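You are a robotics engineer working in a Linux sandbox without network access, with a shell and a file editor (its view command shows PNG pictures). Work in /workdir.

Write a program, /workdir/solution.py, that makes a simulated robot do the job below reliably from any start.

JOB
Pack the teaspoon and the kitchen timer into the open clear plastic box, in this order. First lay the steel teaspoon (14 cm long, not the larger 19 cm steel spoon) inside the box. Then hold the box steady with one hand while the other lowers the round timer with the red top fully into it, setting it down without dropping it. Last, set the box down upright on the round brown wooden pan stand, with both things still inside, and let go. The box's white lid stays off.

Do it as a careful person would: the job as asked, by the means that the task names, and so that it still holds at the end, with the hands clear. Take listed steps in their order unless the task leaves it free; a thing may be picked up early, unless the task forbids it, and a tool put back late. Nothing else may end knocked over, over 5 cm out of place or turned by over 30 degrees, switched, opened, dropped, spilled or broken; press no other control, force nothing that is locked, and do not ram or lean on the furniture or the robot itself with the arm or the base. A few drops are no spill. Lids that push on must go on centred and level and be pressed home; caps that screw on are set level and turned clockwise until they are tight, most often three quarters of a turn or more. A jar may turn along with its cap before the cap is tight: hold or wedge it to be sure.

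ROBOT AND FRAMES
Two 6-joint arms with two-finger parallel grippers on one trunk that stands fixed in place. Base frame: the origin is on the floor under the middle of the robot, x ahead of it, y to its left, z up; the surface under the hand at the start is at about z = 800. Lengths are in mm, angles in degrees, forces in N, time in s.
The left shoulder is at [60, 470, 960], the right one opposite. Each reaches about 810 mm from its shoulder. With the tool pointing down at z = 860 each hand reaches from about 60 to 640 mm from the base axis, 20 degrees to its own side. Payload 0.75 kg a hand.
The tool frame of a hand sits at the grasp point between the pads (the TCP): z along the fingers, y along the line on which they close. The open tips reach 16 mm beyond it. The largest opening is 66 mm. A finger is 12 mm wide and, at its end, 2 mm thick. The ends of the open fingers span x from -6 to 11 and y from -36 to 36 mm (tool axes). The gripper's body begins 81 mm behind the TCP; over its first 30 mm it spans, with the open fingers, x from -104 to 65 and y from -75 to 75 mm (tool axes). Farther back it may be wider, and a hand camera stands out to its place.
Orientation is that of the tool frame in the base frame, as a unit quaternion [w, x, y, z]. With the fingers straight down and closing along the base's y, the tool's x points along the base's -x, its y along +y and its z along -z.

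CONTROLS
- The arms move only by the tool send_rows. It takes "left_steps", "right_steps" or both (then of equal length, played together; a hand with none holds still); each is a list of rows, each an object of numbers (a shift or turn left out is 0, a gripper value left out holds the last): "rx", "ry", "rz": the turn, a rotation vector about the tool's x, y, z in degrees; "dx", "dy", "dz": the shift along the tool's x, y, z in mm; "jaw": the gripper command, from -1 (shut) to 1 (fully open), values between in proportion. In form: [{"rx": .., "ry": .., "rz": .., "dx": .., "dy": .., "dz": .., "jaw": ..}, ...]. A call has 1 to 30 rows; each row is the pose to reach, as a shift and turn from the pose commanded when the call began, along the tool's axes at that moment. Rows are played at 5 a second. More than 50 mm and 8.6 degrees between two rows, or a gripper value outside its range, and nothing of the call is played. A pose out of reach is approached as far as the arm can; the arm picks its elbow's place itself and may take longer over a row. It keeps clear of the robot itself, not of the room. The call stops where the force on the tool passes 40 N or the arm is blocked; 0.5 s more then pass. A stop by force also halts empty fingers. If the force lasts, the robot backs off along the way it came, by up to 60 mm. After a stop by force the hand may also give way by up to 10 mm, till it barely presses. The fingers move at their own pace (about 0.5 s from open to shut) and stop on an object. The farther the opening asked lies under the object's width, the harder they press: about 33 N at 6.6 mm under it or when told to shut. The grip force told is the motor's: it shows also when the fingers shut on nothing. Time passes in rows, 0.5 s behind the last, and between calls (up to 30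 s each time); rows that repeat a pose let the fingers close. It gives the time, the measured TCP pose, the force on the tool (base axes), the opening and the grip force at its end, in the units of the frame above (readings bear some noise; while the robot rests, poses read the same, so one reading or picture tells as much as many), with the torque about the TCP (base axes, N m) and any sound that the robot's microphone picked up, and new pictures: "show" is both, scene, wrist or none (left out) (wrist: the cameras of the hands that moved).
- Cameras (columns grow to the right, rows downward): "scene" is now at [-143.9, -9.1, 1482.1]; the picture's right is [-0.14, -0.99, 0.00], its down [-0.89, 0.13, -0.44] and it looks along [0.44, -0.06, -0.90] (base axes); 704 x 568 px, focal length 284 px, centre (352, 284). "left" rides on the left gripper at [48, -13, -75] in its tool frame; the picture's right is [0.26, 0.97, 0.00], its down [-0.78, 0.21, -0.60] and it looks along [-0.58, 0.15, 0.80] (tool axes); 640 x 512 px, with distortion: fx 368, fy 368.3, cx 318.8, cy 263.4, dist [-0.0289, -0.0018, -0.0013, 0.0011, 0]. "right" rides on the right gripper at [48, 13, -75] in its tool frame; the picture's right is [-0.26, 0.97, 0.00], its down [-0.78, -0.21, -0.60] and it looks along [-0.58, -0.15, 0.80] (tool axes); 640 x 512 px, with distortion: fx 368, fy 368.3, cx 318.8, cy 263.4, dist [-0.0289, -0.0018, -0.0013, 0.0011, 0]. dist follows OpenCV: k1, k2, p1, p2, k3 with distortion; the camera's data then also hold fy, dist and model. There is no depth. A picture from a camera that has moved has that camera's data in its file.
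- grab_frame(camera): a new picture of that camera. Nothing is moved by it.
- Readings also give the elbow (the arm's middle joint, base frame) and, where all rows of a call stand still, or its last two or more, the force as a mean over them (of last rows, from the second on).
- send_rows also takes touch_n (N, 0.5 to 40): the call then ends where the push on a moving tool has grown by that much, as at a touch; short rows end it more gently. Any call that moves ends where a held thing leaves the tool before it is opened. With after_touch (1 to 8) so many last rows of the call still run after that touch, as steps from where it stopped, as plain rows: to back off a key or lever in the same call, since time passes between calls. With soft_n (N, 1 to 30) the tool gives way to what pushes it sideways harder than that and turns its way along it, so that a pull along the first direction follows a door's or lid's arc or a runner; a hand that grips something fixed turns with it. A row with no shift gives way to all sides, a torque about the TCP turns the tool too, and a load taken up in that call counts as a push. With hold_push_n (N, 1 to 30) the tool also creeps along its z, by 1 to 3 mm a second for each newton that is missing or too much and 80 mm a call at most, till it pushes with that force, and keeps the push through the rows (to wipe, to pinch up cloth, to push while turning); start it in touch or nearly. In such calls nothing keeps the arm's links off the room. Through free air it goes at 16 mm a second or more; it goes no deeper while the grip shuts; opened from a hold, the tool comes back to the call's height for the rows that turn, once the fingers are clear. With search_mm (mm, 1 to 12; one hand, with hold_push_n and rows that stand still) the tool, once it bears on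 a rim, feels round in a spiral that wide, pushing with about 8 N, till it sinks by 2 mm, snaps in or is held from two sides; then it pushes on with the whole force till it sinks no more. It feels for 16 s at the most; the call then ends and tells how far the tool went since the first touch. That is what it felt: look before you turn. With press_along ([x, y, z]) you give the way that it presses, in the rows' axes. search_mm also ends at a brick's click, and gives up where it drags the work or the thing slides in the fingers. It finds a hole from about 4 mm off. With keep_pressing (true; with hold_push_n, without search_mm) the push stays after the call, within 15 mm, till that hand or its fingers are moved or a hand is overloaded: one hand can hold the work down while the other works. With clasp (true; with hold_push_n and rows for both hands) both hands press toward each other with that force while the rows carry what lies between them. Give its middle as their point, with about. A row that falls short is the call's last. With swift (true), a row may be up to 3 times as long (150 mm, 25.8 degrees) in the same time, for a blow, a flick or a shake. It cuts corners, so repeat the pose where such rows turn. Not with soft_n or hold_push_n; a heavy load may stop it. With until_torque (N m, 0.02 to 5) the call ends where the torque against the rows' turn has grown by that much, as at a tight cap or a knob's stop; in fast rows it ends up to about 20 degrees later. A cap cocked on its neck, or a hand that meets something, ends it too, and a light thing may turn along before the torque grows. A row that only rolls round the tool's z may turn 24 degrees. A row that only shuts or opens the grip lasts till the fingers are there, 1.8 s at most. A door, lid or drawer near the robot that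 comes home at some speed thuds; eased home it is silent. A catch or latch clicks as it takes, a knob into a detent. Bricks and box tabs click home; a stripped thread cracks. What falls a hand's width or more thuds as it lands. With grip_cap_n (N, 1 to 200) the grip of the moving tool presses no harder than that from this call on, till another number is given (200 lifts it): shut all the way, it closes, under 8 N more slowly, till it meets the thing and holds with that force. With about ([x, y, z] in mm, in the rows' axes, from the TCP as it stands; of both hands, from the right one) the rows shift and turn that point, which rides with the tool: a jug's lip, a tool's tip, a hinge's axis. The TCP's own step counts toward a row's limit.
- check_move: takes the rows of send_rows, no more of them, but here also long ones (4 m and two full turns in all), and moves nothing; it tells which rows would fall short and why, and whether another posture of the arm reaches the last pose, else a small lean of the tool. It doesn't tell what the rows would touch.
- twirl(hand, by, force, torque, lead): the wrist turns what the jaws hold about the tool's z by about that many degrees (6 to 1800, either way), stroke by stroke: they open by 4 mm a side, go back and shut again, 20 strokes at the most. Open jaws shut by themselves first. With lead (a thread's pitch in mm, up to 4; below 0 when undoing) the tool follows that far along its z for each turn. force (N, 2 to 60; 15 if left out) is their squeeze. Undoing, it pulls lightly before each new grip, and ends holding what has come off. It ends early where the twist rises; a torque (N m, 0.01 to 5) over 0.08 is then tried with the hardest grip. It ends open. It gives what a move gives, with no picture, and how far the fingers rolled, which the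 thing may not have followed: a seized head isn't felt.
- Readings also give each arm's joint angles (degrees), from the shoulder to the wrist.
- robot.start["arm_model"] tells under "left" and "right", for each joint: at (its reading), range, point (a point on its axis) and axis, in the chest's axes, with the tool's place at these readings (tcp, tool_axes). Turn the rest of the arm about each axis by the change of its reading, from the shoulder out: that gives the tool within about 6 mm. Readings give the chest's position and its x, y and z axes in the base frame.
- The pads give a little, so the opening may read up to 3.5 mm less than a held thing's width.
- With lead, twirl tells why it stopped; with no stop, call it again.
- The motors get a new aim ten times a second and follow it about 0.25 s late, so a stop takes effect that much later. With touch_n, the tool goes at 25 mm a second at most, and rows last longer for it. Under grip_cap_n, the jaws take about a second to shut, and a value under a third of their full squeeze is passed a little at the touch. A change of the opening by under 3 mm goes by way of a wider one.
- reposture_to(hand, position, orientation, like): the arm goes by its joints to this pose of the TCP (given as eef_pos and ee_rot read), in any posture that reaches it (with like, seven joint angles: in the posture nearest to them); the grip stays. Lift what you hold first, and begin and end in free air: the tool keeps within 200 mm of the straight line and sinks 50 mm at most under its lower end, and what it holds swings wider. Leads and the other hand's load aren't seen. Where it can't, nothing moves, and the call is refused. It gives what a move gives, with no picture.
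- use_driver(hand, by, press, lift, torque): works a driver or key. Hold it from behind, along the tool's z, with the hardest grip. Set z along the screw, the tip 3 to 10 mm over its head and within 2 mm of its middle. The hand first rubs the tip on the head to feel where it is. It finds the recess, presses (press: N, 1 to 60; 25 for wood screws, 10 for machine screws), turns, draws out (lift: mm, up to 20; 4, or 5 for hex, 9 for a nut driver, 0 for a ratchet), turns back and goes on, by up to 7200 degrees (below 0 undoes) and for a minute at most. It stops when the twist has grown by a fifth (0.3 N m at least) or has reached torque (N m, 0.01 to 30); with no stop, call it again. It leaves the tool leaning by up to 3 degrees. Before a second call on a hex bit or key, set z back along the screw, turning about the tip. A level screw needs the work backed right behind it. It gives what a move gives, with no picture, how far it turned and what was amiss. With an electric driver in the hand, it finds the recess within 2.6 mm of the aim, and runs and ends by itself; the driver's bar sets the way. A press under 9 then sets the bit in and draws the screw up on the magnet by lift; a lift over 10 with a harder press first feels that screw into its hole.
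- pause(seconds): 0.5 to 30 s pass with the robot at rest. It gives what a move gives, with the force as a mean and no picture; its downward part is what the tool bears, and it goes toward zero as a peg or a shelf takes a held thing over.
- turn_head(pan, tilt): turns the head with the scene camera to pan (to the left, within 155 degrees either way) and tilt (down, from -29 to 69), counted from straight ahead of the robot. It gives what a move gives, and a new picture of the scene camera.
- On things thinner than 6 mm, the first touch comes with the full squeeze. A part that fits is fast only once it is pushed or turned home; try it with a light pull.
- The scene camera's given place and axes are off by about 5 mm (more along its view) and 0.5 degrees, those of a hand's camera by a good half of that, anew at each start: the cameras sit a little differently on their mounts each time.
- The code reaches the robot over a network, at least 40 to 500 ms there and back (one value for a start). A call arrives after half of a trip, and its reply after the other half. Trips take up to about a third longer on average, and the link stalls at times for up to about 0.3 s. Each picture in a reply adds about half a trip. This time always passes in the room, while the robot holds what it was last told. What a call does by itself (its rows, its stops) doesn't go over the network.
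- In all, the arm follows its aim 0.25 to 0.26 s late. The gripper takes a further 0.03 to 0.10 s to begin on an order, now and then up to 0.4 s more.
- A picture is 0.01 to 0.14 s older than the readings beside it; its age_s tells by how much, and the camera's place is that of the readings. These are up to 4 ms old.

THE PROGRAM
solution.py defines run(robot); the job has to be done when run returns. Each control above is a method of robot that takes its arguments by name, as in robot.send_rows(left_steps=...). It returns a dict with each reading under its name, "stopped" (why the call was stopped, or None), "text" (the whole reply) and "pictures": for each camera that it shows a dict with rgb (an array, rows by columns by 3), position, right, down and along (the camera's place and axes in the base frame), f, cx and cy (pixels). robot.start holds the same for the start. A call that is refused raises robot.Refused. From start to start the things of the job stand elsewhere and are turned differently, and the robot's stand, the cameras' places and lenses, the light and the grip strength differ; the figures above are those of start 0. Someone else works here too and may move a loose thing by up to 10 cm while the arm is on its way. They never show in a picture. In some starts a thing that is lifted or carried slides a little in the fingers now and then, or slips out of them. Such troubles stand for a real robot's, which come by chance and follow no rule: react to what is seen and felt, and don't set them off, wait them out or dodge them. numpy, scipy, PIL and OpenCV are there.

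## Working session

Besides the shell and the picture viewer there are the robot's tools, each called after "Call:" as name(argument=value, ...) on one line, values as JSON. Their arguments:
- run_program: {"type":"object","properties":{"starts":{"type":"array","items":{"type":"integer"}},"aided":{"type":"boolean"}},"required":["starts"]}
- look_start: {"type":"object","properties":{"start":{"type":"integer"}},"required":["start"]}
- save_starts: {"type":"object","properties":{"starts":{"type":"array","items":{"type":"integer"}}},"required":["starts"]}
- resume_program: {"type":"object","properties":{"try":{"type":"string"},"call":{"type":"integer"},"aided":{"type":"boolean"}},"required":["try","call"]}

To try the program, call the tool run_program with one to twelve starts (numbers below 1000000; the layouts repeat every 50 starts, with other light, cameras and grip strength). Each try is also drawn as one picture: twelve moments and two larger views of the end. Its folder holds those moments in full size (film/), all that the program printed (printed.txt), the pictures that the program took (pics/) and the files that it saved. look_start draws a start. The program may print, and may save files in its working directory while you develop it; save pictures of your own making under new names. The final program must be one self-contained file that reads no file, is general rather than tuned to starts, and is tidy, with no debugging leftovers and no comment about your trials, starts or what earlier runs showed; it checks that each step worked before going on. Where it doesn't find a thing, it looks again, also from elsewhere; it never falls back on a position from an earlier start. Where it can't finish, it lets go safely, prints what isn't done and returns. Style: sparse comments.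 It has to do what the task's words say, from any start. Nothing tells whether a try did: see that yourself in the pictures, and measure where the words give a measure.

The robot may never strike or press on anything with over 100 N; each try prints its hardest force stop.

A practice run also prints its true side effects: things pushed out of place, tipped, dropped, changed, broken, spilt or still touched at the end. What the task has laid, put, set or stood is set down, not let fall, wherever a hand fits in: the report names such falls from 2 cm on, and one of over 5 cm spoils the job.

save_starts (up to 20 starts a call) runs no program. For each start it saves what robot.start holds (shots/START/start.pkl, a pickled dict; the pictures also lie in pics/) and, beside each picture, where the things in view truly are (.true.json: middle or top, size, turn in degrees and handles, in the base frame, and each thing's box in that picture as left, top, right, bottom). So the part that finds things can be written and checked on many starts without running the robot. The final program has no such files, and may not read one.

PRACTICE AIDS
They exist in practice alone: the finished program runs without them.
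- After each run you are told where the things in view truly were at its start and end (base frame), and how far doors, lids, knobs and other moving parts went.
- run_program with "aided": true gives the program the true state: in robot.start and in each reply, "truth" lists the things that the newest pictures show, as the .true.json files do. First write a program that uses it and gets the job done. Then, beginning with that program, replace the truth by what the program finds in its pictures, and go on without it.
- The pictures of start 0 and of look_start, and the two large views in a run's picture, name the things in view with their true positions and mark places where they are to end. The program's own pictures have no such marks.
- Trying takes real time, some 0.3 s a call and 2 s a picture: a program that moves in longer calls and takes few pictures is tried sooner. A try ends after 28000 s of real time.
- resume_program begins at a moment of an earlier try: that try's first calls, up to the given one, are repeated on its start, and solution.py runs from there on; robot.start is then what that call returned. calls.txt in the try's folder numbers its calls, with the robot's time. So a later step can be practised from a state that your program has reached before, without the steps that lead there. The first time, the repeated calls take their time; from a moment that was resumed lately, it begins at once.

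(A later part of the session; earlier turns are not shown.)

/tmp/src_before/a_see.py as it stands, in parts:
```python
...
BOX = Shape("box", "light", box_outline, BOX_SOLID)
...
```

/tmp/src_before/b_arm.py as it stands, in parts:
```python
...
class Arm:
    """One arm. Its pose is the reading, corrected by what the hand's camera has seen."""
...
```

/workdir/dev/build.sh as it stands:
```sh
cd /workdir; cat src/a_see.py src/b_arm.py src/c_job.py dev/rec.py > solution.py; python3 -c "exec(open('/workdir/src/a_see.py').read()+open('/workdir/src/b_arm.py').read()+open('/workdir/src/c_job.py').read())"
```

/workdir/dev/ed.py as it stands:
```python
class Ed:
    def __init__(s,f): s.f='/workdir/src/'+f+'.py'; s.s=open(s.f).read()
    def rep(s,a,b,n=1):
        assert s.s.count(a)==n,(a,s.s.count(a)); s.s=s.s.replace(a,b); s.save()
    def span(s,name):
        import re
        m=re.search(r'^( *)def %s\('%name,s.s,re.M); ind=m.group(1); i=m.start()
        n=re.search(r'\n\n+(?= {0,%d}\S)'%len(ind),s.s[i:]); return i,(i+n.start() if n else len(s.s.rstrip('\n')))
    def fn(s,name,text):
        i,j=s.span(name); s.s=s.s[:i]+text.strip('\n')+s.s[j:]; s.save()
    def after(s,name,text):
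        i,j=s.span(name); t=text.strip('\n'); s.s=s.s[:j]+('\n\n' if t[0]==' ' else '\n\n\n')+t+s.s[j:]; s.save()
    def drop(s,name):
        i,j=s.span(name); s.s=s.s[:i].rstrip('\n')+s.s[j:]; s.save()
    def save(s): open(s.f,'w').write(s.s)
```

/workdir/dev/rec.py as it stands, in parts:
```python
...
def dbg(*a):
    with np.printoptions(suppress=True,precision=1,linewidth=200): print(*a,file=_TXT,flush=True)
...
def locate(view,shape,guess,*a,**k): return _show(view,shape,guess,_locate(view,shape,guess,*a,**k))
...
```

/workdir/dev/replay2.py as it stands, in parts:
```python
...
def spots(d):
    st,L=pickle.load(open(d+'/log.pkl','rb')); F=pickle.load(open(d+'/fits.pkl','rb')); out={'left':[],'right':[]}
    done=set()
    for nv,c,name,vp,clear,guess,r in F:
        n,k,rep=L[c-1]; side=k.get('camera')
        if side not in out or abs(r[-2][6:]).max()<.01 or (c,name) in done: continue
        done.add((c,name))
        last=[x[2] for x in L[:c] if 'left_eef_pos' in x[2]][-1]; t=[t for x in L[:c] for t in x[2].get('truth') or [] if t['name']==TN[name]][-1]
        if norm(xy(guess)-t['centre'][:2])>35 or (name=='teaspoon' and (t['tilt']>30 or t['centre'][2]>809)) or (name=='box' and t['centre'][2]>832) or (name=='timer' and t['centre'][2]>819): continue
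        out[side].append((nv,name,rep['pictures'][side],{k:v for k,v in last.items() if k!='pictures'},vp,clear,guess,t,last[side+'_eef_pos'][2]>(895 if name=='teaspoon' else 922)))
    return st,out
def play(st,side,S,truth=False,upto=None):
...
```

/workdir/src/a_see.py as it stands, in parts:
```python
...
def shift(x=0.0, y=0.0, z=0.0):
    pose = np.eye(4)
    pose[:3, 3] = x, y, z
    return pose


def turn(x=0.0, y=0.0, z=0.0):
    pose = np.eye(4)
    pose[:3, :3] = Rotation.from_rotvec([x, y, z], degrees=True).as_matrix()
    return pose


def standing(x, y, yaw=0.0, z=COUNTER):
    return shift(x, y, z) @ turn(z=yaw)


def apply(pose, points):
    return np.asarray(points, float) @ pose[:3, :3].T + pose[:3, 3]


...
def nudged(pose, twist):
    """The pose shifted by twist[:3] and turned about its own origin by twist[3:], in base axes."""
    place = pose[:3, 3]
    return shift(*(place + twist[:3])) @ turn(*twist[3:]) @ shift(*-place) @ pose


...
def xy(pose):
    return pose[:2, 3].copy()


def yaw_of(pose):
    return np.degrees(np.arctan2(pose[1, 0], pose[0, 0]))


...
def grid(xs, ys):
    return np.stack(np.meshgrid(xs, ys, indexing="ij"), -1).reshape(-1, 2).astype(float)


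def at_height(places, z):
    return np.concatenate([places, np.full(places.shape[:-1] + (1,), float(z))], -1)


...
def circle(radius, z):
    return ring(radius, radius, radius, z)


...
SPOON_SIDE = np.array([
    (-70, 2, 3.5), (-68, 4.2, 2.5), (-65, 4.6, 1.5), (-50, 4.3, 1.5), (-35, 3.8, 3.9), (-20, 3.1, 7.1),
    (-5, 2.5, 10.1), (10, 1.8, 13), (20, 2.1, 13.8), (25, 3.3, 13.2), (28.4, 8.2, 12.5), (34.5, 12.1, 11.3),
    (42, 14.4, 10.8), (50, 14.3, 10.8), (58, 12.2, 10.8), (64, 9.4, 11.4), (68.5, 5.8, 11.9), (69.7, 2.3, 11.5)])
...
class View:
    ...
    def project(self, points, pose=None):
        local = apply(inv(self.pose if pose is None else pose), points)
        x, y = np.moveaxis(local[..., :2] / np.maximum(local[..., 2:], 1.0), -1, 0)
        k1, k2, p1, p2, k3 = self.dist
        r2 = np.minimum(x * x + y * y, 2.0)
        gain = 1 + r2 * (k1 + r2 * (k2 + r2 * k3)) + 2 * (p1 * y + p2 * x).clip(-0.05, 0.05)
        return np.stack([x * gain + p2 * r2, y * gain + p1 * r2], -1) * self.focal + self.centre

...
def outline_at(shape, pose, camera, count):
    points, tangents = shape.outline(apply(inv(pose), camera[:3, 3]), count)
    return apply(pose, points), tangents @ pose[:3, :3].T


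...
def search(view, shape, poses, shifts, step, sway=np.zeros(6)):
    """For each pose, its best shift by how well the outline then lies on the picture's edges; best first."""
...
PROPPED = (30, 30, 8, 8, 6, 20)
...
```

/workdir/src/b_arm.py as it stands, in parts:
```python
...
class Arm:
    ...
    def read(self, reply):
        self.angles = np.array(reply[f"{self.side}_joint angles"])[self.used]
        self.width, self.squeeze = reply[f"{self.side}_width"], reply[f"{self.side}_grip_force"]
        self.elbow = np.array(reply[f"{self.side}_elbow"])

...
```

```bash
cd /workdir; cat > dev/rall.py <<'E'
import sys; sys.path.insert(0,'/workdir/dev')
from replay2 import *
def f(d):
    A=[]
    try: st,out=spots(d)
    except Exception: return []
    for side,S in out.items():
        if not S: continue
        r=play(st,side,S); rr=[x for x in r if x is not None]
        A.append((d[5:],side,[(s[1][:2],s[0],0 if x is None else x[1],99 if x is None else norm(xy(x[3])-s[7]['centre'][:2])) for s,x in zip(S,r)],rr[-1][2]))
    return A
from multiprocessing import Pool
A=sum(Pool(2).map(f,sorted(glob.glob('runs/01[5679]_*')+glob.glob('runs/02*'))),[])
for d,side,l,o in A:
    if min(x[2] for x in l)<.76 or max(x[3] for x in l)>20 or d in('017_start36','016_start23','019_start2073'): print(d,side,*['%s%d:%.2f/%d'%x for x in l],o)
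E
time python3 dev/rall.py | cut -c1-260 | head -30; cat dev/tscene.py | head -30; cat dev/tspoon.py | head -30
```

```text
015_start14 right bo18:0.86/2 ti19:1.00/8 ti20:1.00/8 ti21:1.00/6 bo23:0.00/99 [-0.4 -0.5  1.   0.9  0.7 -1.7]
015_start15 right bo14:0.81/10 ti15:1.00/7 ti16:1.00/6 ti17:1.00/4 bo19:0.88/34 [-1.4 -1.   1.3  3.4 -1.  -1.6]
015_start19 right bo2:1.00/0 bo3:1.00/0 bo18:0.81/3 ti19:1.00/6 ti20:1.00/6 ti21:1.00/5 bo23:0.00/99 [-2.   0.4 -0.6  3.2  2.1 -2.9]
015_start8 left te6:0.99/0 te7:0.96/0 bo9:0.73/2 bo12:1.00/1 bo13:0.91/2 bo16:1.00/1 bo17:0.95/2 [-1.  -0.1 -0.2  2.9  1.   2.1]
016_start18 right bo2:1.00/2 bo3:0.95/3 bo18:0.80/3 ti20:1.00/4 ti21:1.00/2 ti22:0.99/1 bo24:0.00/99 [-0.4 -0.   0.1  1.  -0.5 -0.7]
016_start20 right bo18:0.82/10 ti19:1.00/4 ti20:1.00/6 ti21:1.00/5 bo23:0.73/36 [-0.4  0.1 -0.5  1.8 -0.2  4. ]
016_start23 left bo20:1.00/14 bo22:1.00/18 bo25:0.98/16 bo27:1.00/18 [ 3.5  1.6 -2.6 -8.4  4.3  5.9]
016_start23 right te2:0.97/4 te3:0.98/2 bo9:1.00/1 bo12:1.00/1 bo13:1.00/2 bo16:1.00/4 bo17:0.98/3 bo28:0.78/1 ti30:1.00/4 ti31:1.00/4 ti32:1.00/4 bo34:0.00/99 [ 0.4 -0.2  0.5 -1.   0.  -0.6]
016_start24 right bo12:0.95/7 bo13:0.93/7 bo18:0.78/6 ti20:1.00/6 ti21:1.00/4 ti22:1.00/5 bo24:0.00/99 [-0.8 -0.7  1.1  2.3 -2.6  0.9]
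016_start35 right bo7:0.97/3 bo8:1.00/1 bo23:0.81/4 ti25:1.00/0 ti26:1.00/1 ti27:1.00/1 bo29:0.00/99 [-1.5  0.5 -1.1  3.6  1.4 -0.7]
017_start31 right bo11:1.00/10 bo12:0.93/8 bo17:0.80/9 ti19:1.00/7 ti20:1.00/7 ti21:1.00/6 bo23:0.00/99 [-1.3 -0.8  1.1  3.1 -2.7  2.2]
017_start36 left bo19:0.92/8 bo21:1.00/4 [-2.  -0.1 -0.3  4.7  1.2 -2.5]
017_start36 right te2:0.97/3 te7:0.99/1 bo9:0.95/5 bo11:0.99/0 bo12:1.00/0 bo15:0.98/2 bo16:0.93/1 bo22:0.80/5 ti24:1.00/2 ti25:1.00/1 ti26:1.00/1 bo28:0.87/3 [ 0.8  0.4 -0.2 -2.8 -0.   1.8]
019_start2073 left bo19:0.96/15 bo21:1.00/18 [ 3.7  1.9 -3.4 -8.6  5.   4.2]
019_start2073 right te2:0.96/5 te3:0.99/2 bo9:0.94/4 bo11:1.00/0 bo12:1.00/0 bo15:1.00/4 bo16:0.84/4 bo22:0.80/3 ti24:1.00/2 ti25:1.00/2 ti26:1.00/2 bo28:0.95/2 [ 0.4  0.   0.1 -1.2  0.1 -0.7]
019_start39 right bo3:0.00/99 ti19:1.00/9 ti20:1.00/6 ti21:1.00/6 bo23:0.00/99 [ 1.4  0.2  0.4 -3.2 -2.6  1. ]
019_start82 right te2:0.97/7 te7:0.99/4 bo9:0.94/4 bo11:1.00/4 bo12:1.00/4 bo15:0.80/3 bo17:0.93/4 bo22:0.81/5 ti24:1.00/1 ti25:1.00/1 ti26:1.00/1 bo28:0.00/99 [-1.6 -0.2  0.2  3.   0.3 -0.4]
020_start15 right bo12:0.81/10 ti14:1.00/6 ti15:1.00/4 ti16:1.00/3 bo18:0.00/99 [-1.2 -0.7  0.9  3.1 -0.7 -0.8]
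020_start3 left te2:0.96/9 te7:0.97/7 bo9:0.72/2 bo48:0.99/4 bo50:0.93/6 bo52:0.94/7 bo54:0.91/7 bo56:0.93/8 [ 0.  -0.4  0.3 -0.1 -1.9  0. ]
021_start24 right bo11:0.97/8 bo12:0.93/7 bo17:0.78/7 ti22:1.00/5 ti23:1.00/5 ti24:1.00/7 bo29:0.80/8 ti34:1.00/6 ti35:1.00/5 ti36:1.00/6 bo38:0.00/99 [-0.6 -0.1  0.2  1.9 -2.1  2.2]
021_start3 left te2:0.96/10 te7:0.97/7 bo9:0.74/2 bo15:1.00/5 bo16:0.92/6 bo19:0.87/9 bo20:0.90/9 bo31:0.88/8 bo32:0.96/8 bo46:1.00/7 bo47:1.00/6 [-0.1 -0.4  0.1  0.3 -1.9 -0.8]
021_start3 right bo21:0.80/6 ti26:0.00/99 ti27:0.00/99 ti28:0.00/99 bo33:0.80/5 ti38:1.00/3 ti39:1.00/5 ti40:1.00/7 bo42:0.98/4 [ 0.9  0.9 -1.6 -2.2 -0.5  0.8]
022_start114 right bo21:0.85/4 ti26:1.00/6 ti27:1.00/5 ti28:1.00/2 bo30:0.00/99 [-0.5  0.1 -0.   1.2  1.3 -2.3]
022_start119 right bo7:1.00/2 bo8:0.96/1 bo22:0.79/1 ti27:1.00/7 ti28:1.00/7 ti29:1.00/6 bo31:0.00/99 [-1.5 -0.1 -0.   3.2  1.8 -2.1]
022_start127 right te2:0.98/6 te7:0.71/6 te10:0.80/7 te15:0.82/7 te18:0.85/8 te23:0.92/6 te26:0.89/6 te31:0.92/4 te34:0.91/5 te39:0.94/5 te42:0.91/6 te47:0.95/5 [-0.  -1.5  2.1  0.5 -0.8 -3.7]
022_start135 right bo7:0.93/2 bo8:0.97/3 bo26:0.78/4 ti31:1.00/1 ti32:1.00/2 ti33:1.00/3 bo35:0.00/99 [-1.3  0.8 -1.4  3.2  1.2  0. ]
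import sys,time; sys.path[:0]=['dev','src']
from geo import truth,start
from a_see import *
np.set_printoptions(suppress=True,linewidth=200,precision=1)
for s in (map(int,sys.argv[1:]) if sys.argv[1:] else range(40)):
    v=View(start(s)['pictures']['scene']);T=truth(s);o='%2d'%s;t=time.time()
    for n,f,per in (('food box',find_box,180),('teaspoon',find_spoon,360),('kitchen timer',find_timer,1),('wooden pan stand',find_stand,1)):
        r=next(f(v),None)
        o+=' |      NONE        ' if r is None else ' |%4.0f%4.0f%5.0f %.2f'%(*(xy(r)-T[n]['centre'][:2]),wrap(yaw_of(r)-T[n]['yaw'],per),0)
    print(o,'edge',find_counter_edge(v),'%.1fs'%(time.time()-t))
import sys,time; sys.path[:0]=['dev','src']
from geo import truth,start
from mont import mont
import a_see
from a_see import *
sc=a_see.scan;ims=[]
def spy(view,shape,likely,yaws,step,bonus):
    F=sc(view,shape,likely,yaws,step,bonus); ok=lambda r:norm(xy(r.pose)-T['centre'][:2])<25 and abs(wrap(yaw_of(r.pose)-T['yaw']))<10
    g=[r for r in F if ok(r)];b=[r for r in F if norm(xy(r.pose)-T['centre'][:2])>90]
    print(s,'ok' if ok(F[0]) else 'BAD',*['%.2f/%.2f'%(x[0].match,bonus(x[0].pose)) if x else '-' for x in (g,b)],end=' | ');return F
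a_see.scan=spy
for s in range(40):
    v=View(start(s)['pictures']['scene']);T=truth(s)['teaspoon'];find_spoon(v)
real	1m34.528s
user	3m0.178s
sys	0m1.379s
```

```bash
cd /workdir; python3 - <<'E'
s=open('dev/replay2.py').read()
s=s.replace("else 922)))","else 922) and not (name=='box' and 55<last[side+'_width']<64)))")
open('dev/replay2.py','w').write(s)
E
python3 dev/rall.py | cut -c1-220 | head -12; python3 dev/tscene.py | cut -c1-42 | awk '{printf "%s%s",$0,(NR%3?"   ":"\n")}' | sed 's/ 0.00//g'
```

```text
015_start8 left te6:0.99/0 te7:0.96/0 bo9:0.73/2 bo12:1.00/1 bo13:0.91/2 bo16:1.00/1 bo17:0.95/2 [-1.  -0.1 -0.2  2.9  1.   2.1]
016_start20 right bo18:0.82/10 ti19:1.00/4 ti20:1.00/6 ti21:1.00/5 bo23:0.00/99 [-0.4  0.1 -0.6  1.8 -0.2  4.1]
016_start23 left bo20:1.00/14 bo22:1.00/18 bo25:0.98/16 bo27:1.00/18 [ 3.5  1.6 -2.6 -8.4  4.3  5.9]
016_start23 right te2:0.97/4 te3:0.98/2 bo9:1.00/1 bo12:1.00/1 bo13:1.00/2 bo16:1.00/4 bo17:0.98/3 bo28:0.78/1 ti30:1.00/4 ti31:1.00/4 ti32:1.00/4 bo34:0.94/2 [ 0.3 -0.2  0.5 -1.2 -0.  -0.6]
017_start36 left bo19:0.92/8 bo21:1.00/4 [-2.  -0.1 -0.3  4.7  1.2 -2.5]
017_start36 right te2:0.97/3 te7:0.99/1 bo9:0.95/5 bo11:0.99/0 bo12:1.00/0 bo15:0.98/2 bo16:0.93/1 bo22:0.80/5 ti24:1.00/2 ti25:1.00/1 ti26:1.00/1 bo28:0.87/3 [ 0.8  0.4 -0.2 -2.8 -0.   1.8]
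019_start2073 left bo19:0.96/15 bo21:1.00/18 [ 3.7  1.9 -3.4 -8.6  5.   4.2]
019_start2073 right te2:0.96/5 te3:0.99/2 bo9:0.94/4 bo11:1.00/0 bo12:1.00/0 bo15:1.00/4 bo16:0.84/4 bo22:0.80/3 ti24:1.00/2 ti25:1.00/2 ti26:1.00/2 bo28:0.95/2 [ 0.4  0.   0.1 -1.2  0.1 -0.7]
019_start39 right bo3:0.00/99 ti19:1.00/9 ti20:1.00/6 ti21:1.00/6 bo23:0.00/99 [ 1.4  0.2  0.4 -3.2 -2.6  1. ]
020_start3 left te2:0.96/9 te7:0.97/7 bo9:0.72/2 bo48:0.99/4 bo50:0.93/6 bo52:0.94/7 bo54:0.91/7 bo56:0.93/8 [ 0.  -0.4  0.3 -0.1 -1.9  0. ]
021_start3 left te2:0.96/10 te7:0.97/7 bo9:0.74/2 bo15:1.00/5 bo16:0.92/6 bo19:0.87/9 bo20:0.90/9 bo31:0.88/8 bo32:0.96/8 bo46:1.00/7 bo47:1.00/6 [-0.1 -0.4  0.1  0.3 -1.9 -0.8]
021_start3 right bo21:0.80/6 ti26:0.00/99 ti27:0.00/99 ti28:0.00/99 bo33:0.80/5 ti38:1.00/3 ti39:1.00/5 ti40:1.00/7 bo42:0.98/4 [ 0.9  0.9 -1.6 -2.2 -0.5  0.8]
 0 |  -4  -4    1 |  -3  -6   -0    1 | -12   5   -0 | -10   3   -2    2 |  13  -5    0 |  14  -5   -2
 3 |  -2   7   -0 |  -0   9    0    4 | -11   2   -2 |  -9  -0    0    5 |   2   9   -0 |   1   7    1
 6 |   1   5    0 |   0   4   -1    7 |   4  -1    1 |   2   1    1    8 |  -4   3   -1 |  -4   2    0
 9 |   6   2   -0 |   4   2    0   10 |  -3   8   -1 |  -1   6   -1   11 |  -5  -5    1 |  -7  -7    1
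12 |  -8   3   -0 |  -8   4   -1   13 |   7   0    0 |   7  -0   -1   14 |   9   7    0 |   8   5    1
15 |  -6  10   -1 |  -5  10   -1   16 |   2  -4   -0 |  -2  -6    0   17 | -11   2    1 |  -9  -1    1
18 |   2  10    0 |   1  14    0   19 |  -3   5    1 |  -4   5    2   20 |  -2  -0    1 |  -4  -2    1
21 |   1   6   -1 |   4   8   -0   22 |   2  -1    1 |   1  -2   -1   23 | -12  -0   -2 |  -9  -3    1
24 |  -2  -1    0 |  -3  -2   -1   25 |  14   3    0 |  14   2   -1   26 | -10   7    1 | -10   5    0
27 |  -3   2   -0 |  -1   1   -1   28 |  17  -4    0 |  16  -3   -0   29 |  -6  -4   -0 |  -5  -5   -0
30 | 271-202  -45 |  -9   4   -0   31 |  -6  -0    1 |  -9  -1    0   32 |  -9   5    0 |  -9   2    0
33 |  -9   3   -1 |  -9   2   -0   34 |  -9   6    0 |  -9   3    1   35 |   9  -7   -0 |   9  -7    0
36 |   5  -9   -1 |   5  -8    1   37 | -10  10    0 | -10  11    1   38 |  -6   1   -1 |  -6   4   -0
39 |   4  -4   -0 |   3  -4   -0   
```

```bash
cd /workdir; grep -E "v0(18|19|20|21|22|23|24) " runs/016_start20/log.txt | cut -c1-170; grep -E "v0(17|18|19|20|21|22|23|24) " runs/019_start39/log.txt | cut -c1-170; cat > /tmp/a.py <<'E'
import sys; sys.path.insert(0,'/workdir/dev')
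import replay2 as M
from replay2 import *
VS=[]
def show(v,sh,g,r):
    im=(255*(v.rgb[...,::-1]/255)**.8).astype(np.uint8).copy(); cam=nudged(v.pose,r.twists[6:])
    cv2.drawContours(im,cv2.findContours(v.clear,cv2.RETR_LIST,cv2.CHAIN_APPROX_SIMPLE)[0],-1,(140,60,0),1)
    for p in v.project(outline_at(sh,g,v.pose,60)[0]): cv2.circle(im,tuple(p.clip(-99,999).round().astype(int).tolist()),1,(0,200,255),-1)
    for p in v.project(outline_at(sh,r.pose,cam,120)[0],cam): cv2.circle(im,tuple(p.clip(-99,999).round().astype(int).tolist()),1,(0,255,0),-1)
    VS.append(im); print(sh.name,'m%.2f s%.2f f%.2f st%.3f'%(r.match,r.seen,r.firm,r.strain),r.twists); return r
_l,_f=M.locate,M.fit
M.locate=lambda v,s,g,*a: show(v,s,g,_l(v,s,g,*a))
def fit(v,s,g,*a):
    r=_f(v,s,g,*a); return show(v,s,g,r) if sys._getframe(1).f_code.co_name=='spot' else r
M.fit=fit
st,out=spots(sys.argv[1]); play(st,sys.argv[2],out[sys.argv[2]])
cv2.imwrite('/tmp/m.png',np.hstack([VS[0],VS[1],VS[-1]]))
E
cp /tmp/a.py dev/rone.py; python3 dev/rone.py runs/016_start20 right | cut -c1-170
```

```text
  v018 #82 box m0.80 s0.62 f0.51 d [12.7  4.9  0.  -0.   0.   1. ] cam [-0.4  4.  -0.2  1.6  0.3 -0.6]
  v019 #84 timer m1.00 s1.00 f1.00 d [-11.3   1.9  -0.   -0.   -0.    1.8] cam [-1.5  1.5  2.2  0.7  0.9 -1.6]
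  v020 #86 timer m1.00 s1.00 f1.00 d [-0.8  1.7  0.  -0.  -0.  -0.5] cam [-0.2  0.8 -0.3  0.3  0.4 -0.6]
  v021 #91 timer m1.00 s0.99 f0.99 d [-0.8  0.4  0.  -0.  -0.  -0.7] cam [-0.3  0.4  0.3  0.2  0.2 -0.5]
  v022 #100 timer m0.94 s0.62 f0.59 d [ 0.5 -0.7 -0.1 -0.5 -0.5  0.4]
  v023 #100 box m0.88 s0.12 f0.07 d [-3.3  4.2 -0.1  0.   0.   1.6] cam [ 1.6 -2.1  2.7  0.  -0.4  1.6]
  v024 #111 pan stand m0.91 s0.53 f0.51 d [-1.5  0.9  0.   0.  -0.  -0. ]
  v017 #72 box m1.00 s0.49 f0.49 d [ 0.3 -0.1 -0.  -0.  -0.  -0.6] cam [-0.9  0.   0.8 -0.2 -0.5 -0.5]
  v018 #83 box m0.93 s0.82 f0.72 d [-44.7 -32.7   0.   -0.    0.   -0.3] cam [ 1.9  0.8  0.   0.4 -0.5 -0.5]
  v019 #85 timer m1.00 s1.00 f1.00 d [-6.1 -0.5  0.1 -0.   0.  -1.9] cam [-1.5 -0.9 -1.4  0.1  0.2 -0.3]
  v020 #87 timer m1.00 s1.00 f1.00 d [ 0.7  1.2  0.  -0.   0.   0.3] cam [ 0.8  0.4 -1.  -0.  -0.1  0.1]
  v021 #92 timer m1.00 s0.98 f0.98 d [ 0.1 -0.3  0.  -0.   0.   0.3] cam [-0.   0.2  0.   0.1 -0.1  0. ]
  v022 #100 timer m0.97 s0.57 f0.53 d [-0.2 -0.2 -0.  -0.2  0.  -0.1]
  v023 #100 box m0.98 s0.05 f0.04 d [ 0.2 -0.3 -0.   0.   0.  -0.2] cam [ 0.3  0.2  1.1  0.2 -0.3 -0.2]
  v024 #112 pan stand m1.00 s1.00 f1.00 d [-0.  -0.1  0.1  0.  -0.   2. ]
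box m0.82 s0.62 f0.54 st0.002 [-4.9 -8.3  0.  -0.   0.  -2.2 -1.7 -3.4 -0.5  1.7  0.3  0.2]
box m0.82 s0.64 f0.60 st0.001 [13.   6.1 -5.7  4.1 -5.   2.6 -0.8  1.2  0.7 -0.5 -0.9  0.4]
box m0.82 s0.64 f0.62 st0.003 [ 9.5  2.3 -4.5 -5.5 -4.1  2.2 -3.2 -3.2  0.9  1.9 -0.6  0.6]
box m0.82 s0.64 f0.61 st0.002 [ 28.4   3.9  -6.8  -2.1 -13.3  13.7  -2.1  -2.6   1.1   1.5   0.2   0. ]
box m0.82 s0.64 f0.60 st0.002 [16.5  4.6 -3.9  0.   4.7 10.5 -2.5 -0.2  0.6  0.5 -1.3  0.7]
timer m1.00 s1.00 f1.00 st0.044 [ 1.7  4.4 -0.  -0.  -0.  -5.3  4.1  8.5  3.7  1.1  1.3 -3.9]
timer m1.00 s1.00 f1.00 st0.011 [ 1.1  2.3  0.  -0.  -0.  -0.6  1.3  1.8 -0.4  0.3  0.4 -0.8]
timer m1.00 s0.96 f0.96 st0.004 [-0.9 -0.4 -0.  -0.  -0.  -0.4 -0.4 -0.7  0.4  0.2  0.2 -0.3]
box m0.33 s0.08 f0.00 st0.003 [-0.   1.4  0.   0.   0.   0.4  0.3 -0.7 -0.6 -0.3  0.1  0.5]
```

View /tmp/m.png

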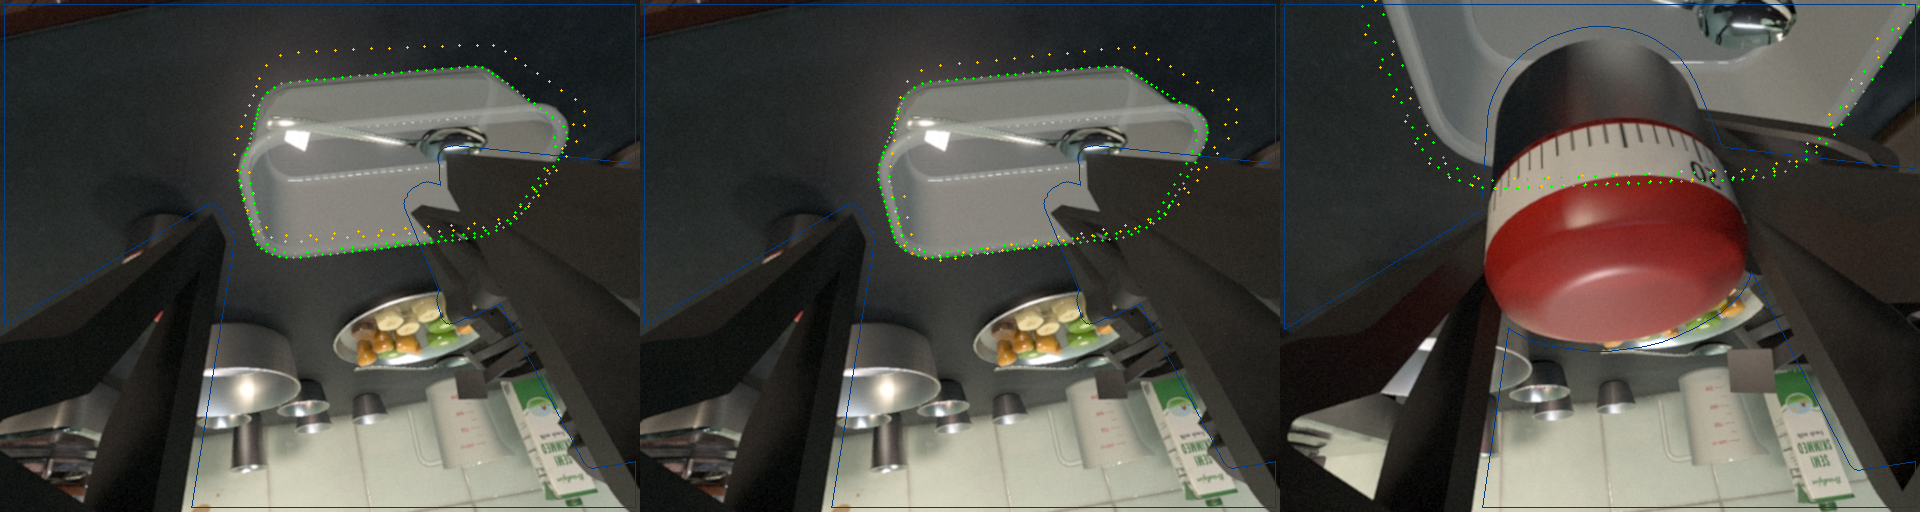

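```bash
cd /workdir/dev; python3 - <<'E'
from ed import Ed
Ed('b_arm').rep('''            cov = self.cov.copy()
            if guess is None:
''','''            if any(trial[0] > 0.95 - handicap for trial in trials):
                break
            cov = self.cov.copy()
            if guess is None:
''',1)
Ed('b_arm').rep('''                if merit > 0.85:
                    break
''','',1)
Ed('b_arm').rep("result = fit(view, shape, self.found[shape], prior, 6.0)","result = best_of(fit(view, shape, self.found[shape], prior, reach) for reach in (6, 13))",1)
Ed('a_see').rep('''    fits = [fit(view, shape, pose, cov, 1.5 * step, sway) for sway in sways(cov)
            for _, pose in search(view, shape, poses, at_height(grid(span, span), 0), step, sway)[:3]]
    return max(fits, key=lambda result: result.match + 0.5 * result.firm - result.strain)
''','''    return best_of(fit(view, shape, pose, cov, 1.5 * step, sway) for sway in sways(cov)
                   for _, pose in search(view, shape, poses, at_height(grid(span, span), 0), step, sway)[:3])
''',1)
Ed('a_see').rep('''def sways(cov):''','''def best_of(fits):
    return max(fits, key=lambda result: result.match + 0.5 * result.firm - result.strain)


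def sways(cov):''',1)
E
cd ..; cat > dev/rprior.py <<'E'
import sys; sys.path.insert(0,'/workdir/dev')
import replay2 as M
from replay2 import *
_s=Arm.spot; INN=[]
def spot(a,v,sh,g=None):
    before=apply(inv(a.found[sh]),a.tips)
    try: p=_s(a,v,sh,g)
    except Setback:
        if g is None: INN.append((sh.name+('T' if sh is BOX and 55<a.width<64 else ''),np.nan,np.nan,np.nan,0))
        raise
    if g is None: INN.append((sh.name+('T' if sh is BOX and 55<a.width<64 else ''),*(apply(inv(p),a.tips)-before),M.LAST[0]))
    return p
Arm.spot=spot
def f(a):
    d,var=a; exec(var,vars(M)); INN.clear()
    if d[5:] in ('019_start39','021_start3','022_start127'): return []
    try: st,out=spots(d)
    except Exception: return []
    for side,S in out.items():
        if S: play(st,side,S)
    return [(d[5:],*i) for i in INN]
from multiprocessing import Pool
for var in sys.argv[1:]:
    A=sum(Pool(2).map(f,[(d,var) for d in sorted(glob.glob('runs/01[5679]_*')+glob.glob('runs/02*'))]),[]); print(var)
    for n in ('teaspoon','box','timer','boxT'):
        B=np.array([a[2:] for a in A if a[1]==n]); print('  ',n,len(B),'fail',np.isnan(B[:,0]).sum(),'mean',np.nanmean(B[:,:3],0),'rms',np.sqrt(np.nanmean(B[:,:3]**2,0)),'max',np.nanmax(abs(B[:,:3]),0),'m10 %.2f'%np.percentile(B[:,3],10),[a[0] for a in A if a[1]==n and a[5]<.7],flush=True)
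E
time python3 dev/rprior.py pass "CAMERA_PLAY=(.6,.6,1.2,.3,.3,.3)" "HAND_ERROR=(8,8,6,3,3,2.5);CAMERA_PLAY=(.6,.6,1.2,.3,.3,.3)" "HAND_ERROR=(8,8,6,3,3,2.5)" | cut -c1-200
```

```text
pass
   teaspoon 55 fail 0 mean [-0.6 -0.2 -0.2] rms [1.3 2.1 1. ] max [2.5 6.  2.8] m10 0.95 []
   box 136 fail 0 mean [ 0.1  0.1 -0.5] rms [1.  1.3 0.9] max [4.4 4.  3.6] m10 0.93 []
   timer 94 fail 0 mean [-0.   0.  -0.6] rms [0.5 0.5 0.8] max [1.7 1.4 2.1] m10 1.00 []
   boxT 45 fail 0 mean [-0.  -1.3  1.5] rms [1.4 1.8 1.9] max [6.1 7.  4.5] m10 0.90 []
CAMERA_PLAY=(.6,.6,1.2,.3,.3,.3)
   teaspoon 55 fail 0 mean [-0.7 -0.2 -0.2] rms [1.4 2.1 1. ] max [2.7 5.9 2.8] m10 0.95 []
   box 136 fail 0 mean [ 0.1  0.  -0.5] rms [1.1 1.4 1. ] max [4.6 4.2 3.6] m10 0.93 []
   timer 94 fail 0 mean [-0.   0.1 -0.9] rms [0.4 0.5 1. ] max [1.3 1.2 2.5] m10 1.00 []
   boxT 45 fail 0 mean [-0.3 -0.9  1.2] rms [1.4 1.5 1.7] max [5.9 7.  4. ] m10 0.90 []
HAND_ERROR=(8,8,6,3,3,2.5);CAMERA_PLAY=(.6,.6,1.2,.3,.3,.3)
   teaspoon 55 fail 0 mean [-0.7 -0.1 -0.2] rms [1.4 2.1 1. ] max [2.6 6.  3.1] m10 0.95 []
   box 136 fail 0 mean [ 0.2  0.  -0.5] rms [1.1 1.4 1. ] max [4.8 4.2 4. ] m10 0.93 []
   timer 94 fail 0 mean [ 0.   0.1 -1. ] rms [0.4 0.4 1.1] max [1.3 1.2 2.6] m10 1.00 []
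   boxT 45 fail 0 mean [-0.3 -0.7  1. ] rms [1.2 1.2 1.6] max [3.6 3.9 3.9] m10 0.90 []
HAND_ERROR=(8,8,6,3,3,2.5)
   teaspoon 55 fail 0 mean [-0.7 -0.1 -0.2] rms [1.4 2.1 1. ] max [2.6 6.  3.1] m10 0.95 []
   box 136 fail 0 mean [ 0.2  0.  -0.5] rms [1.1 1.3 1. ] max [4.9 4.2 3.8] m10 0.93 []
   timer 94 fail 0 mean [-0.   0.  -0.6] rms [0.5 0.4 0.9] max [1.5 1.1 2.3] m10 1.00 []
   boxT 45 fail 0 mean [ 0.  -1.1  1.5] rms [1.1 1.5 1.9] max [3.  3.5 4.5] m10 0.90 []
real	4m22.809s
user	8m1.054s
sys	0m5.484s
```

```bash
cd /workdir/dev; python3 - <<'E'
from ed import Ed
Ed('b_arm').rep("HAND_ERROR = (5, 5, 3, 3, 3, 3)","HAND_ERROR = (7, 7, 5, 3, 3, 2.5)",1)
Ed('b_arm').rep("CAMERA_PLAY = (0.4, 0.4, 0.4, 0.2, 0.2, 0.2)","CAMERA_PLAY = (0.5, 0.5, 0.8, 0.25, 0.25, 0.25)",1)
Ed('b_arm').rep('''        self.cov = block_diag(errors @ errors.T, np.diag(np.square(PROPPED * 3)))  # of the offsets and the poses found
''','''        self.first_cov = errors @ errors.T
        self.cov = block_diag(self.first_cov, np.diag(np.square(PROPPED * 3)))  # of the offsets and the poses found
''',1)
Ed('b_arm').rep('''        if not trials:
''','''        if not trials:
            if not self.load:
                self.cov[:6, :6] += 0.5 * self.first_cov  # the fault may as well lie with the offsets
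''',1)
Ed('c_job').rep("2.7 + abs(lean) / 14","3.5 + abs(lean) / 14",1)
Ed('c_job').rep('''    along = spoon[:3, 0]
    return (standing(*apply(spoon, (0, 0, 7))[:2], yaw_of(spoon), apply(spoon, (0, 0, 7))[2])
            @ turn(y=-np.degrees(np.arcsin(along[2]))) @ shift(z=-7))
''','''    x, y, z = apply(spoon, (0, 0, 10))
    return standing(x, y, yaw_of(spoon), z) @ turn(y=-np.degrees(np.arcsin(spoon[2, 0]))) @ shift(z=-10)
''',1)
E
cd ..; cat >> dev/rec.py <<'E'
_max=max
def _spin(view,box,_f=spoon_in):
    def mx(*a,**k):
        r=_max(*a,**k)
        if 'key' in k: dbg('  spoon_in merit %.2f'%k['key'](r))
        return r
    globals()['max']=mx
    try: return _f(view,box)
    finally: del globals()['max']
spoon_in=_spin
E
sh dev/build.sh
```

```text
(no output)
```

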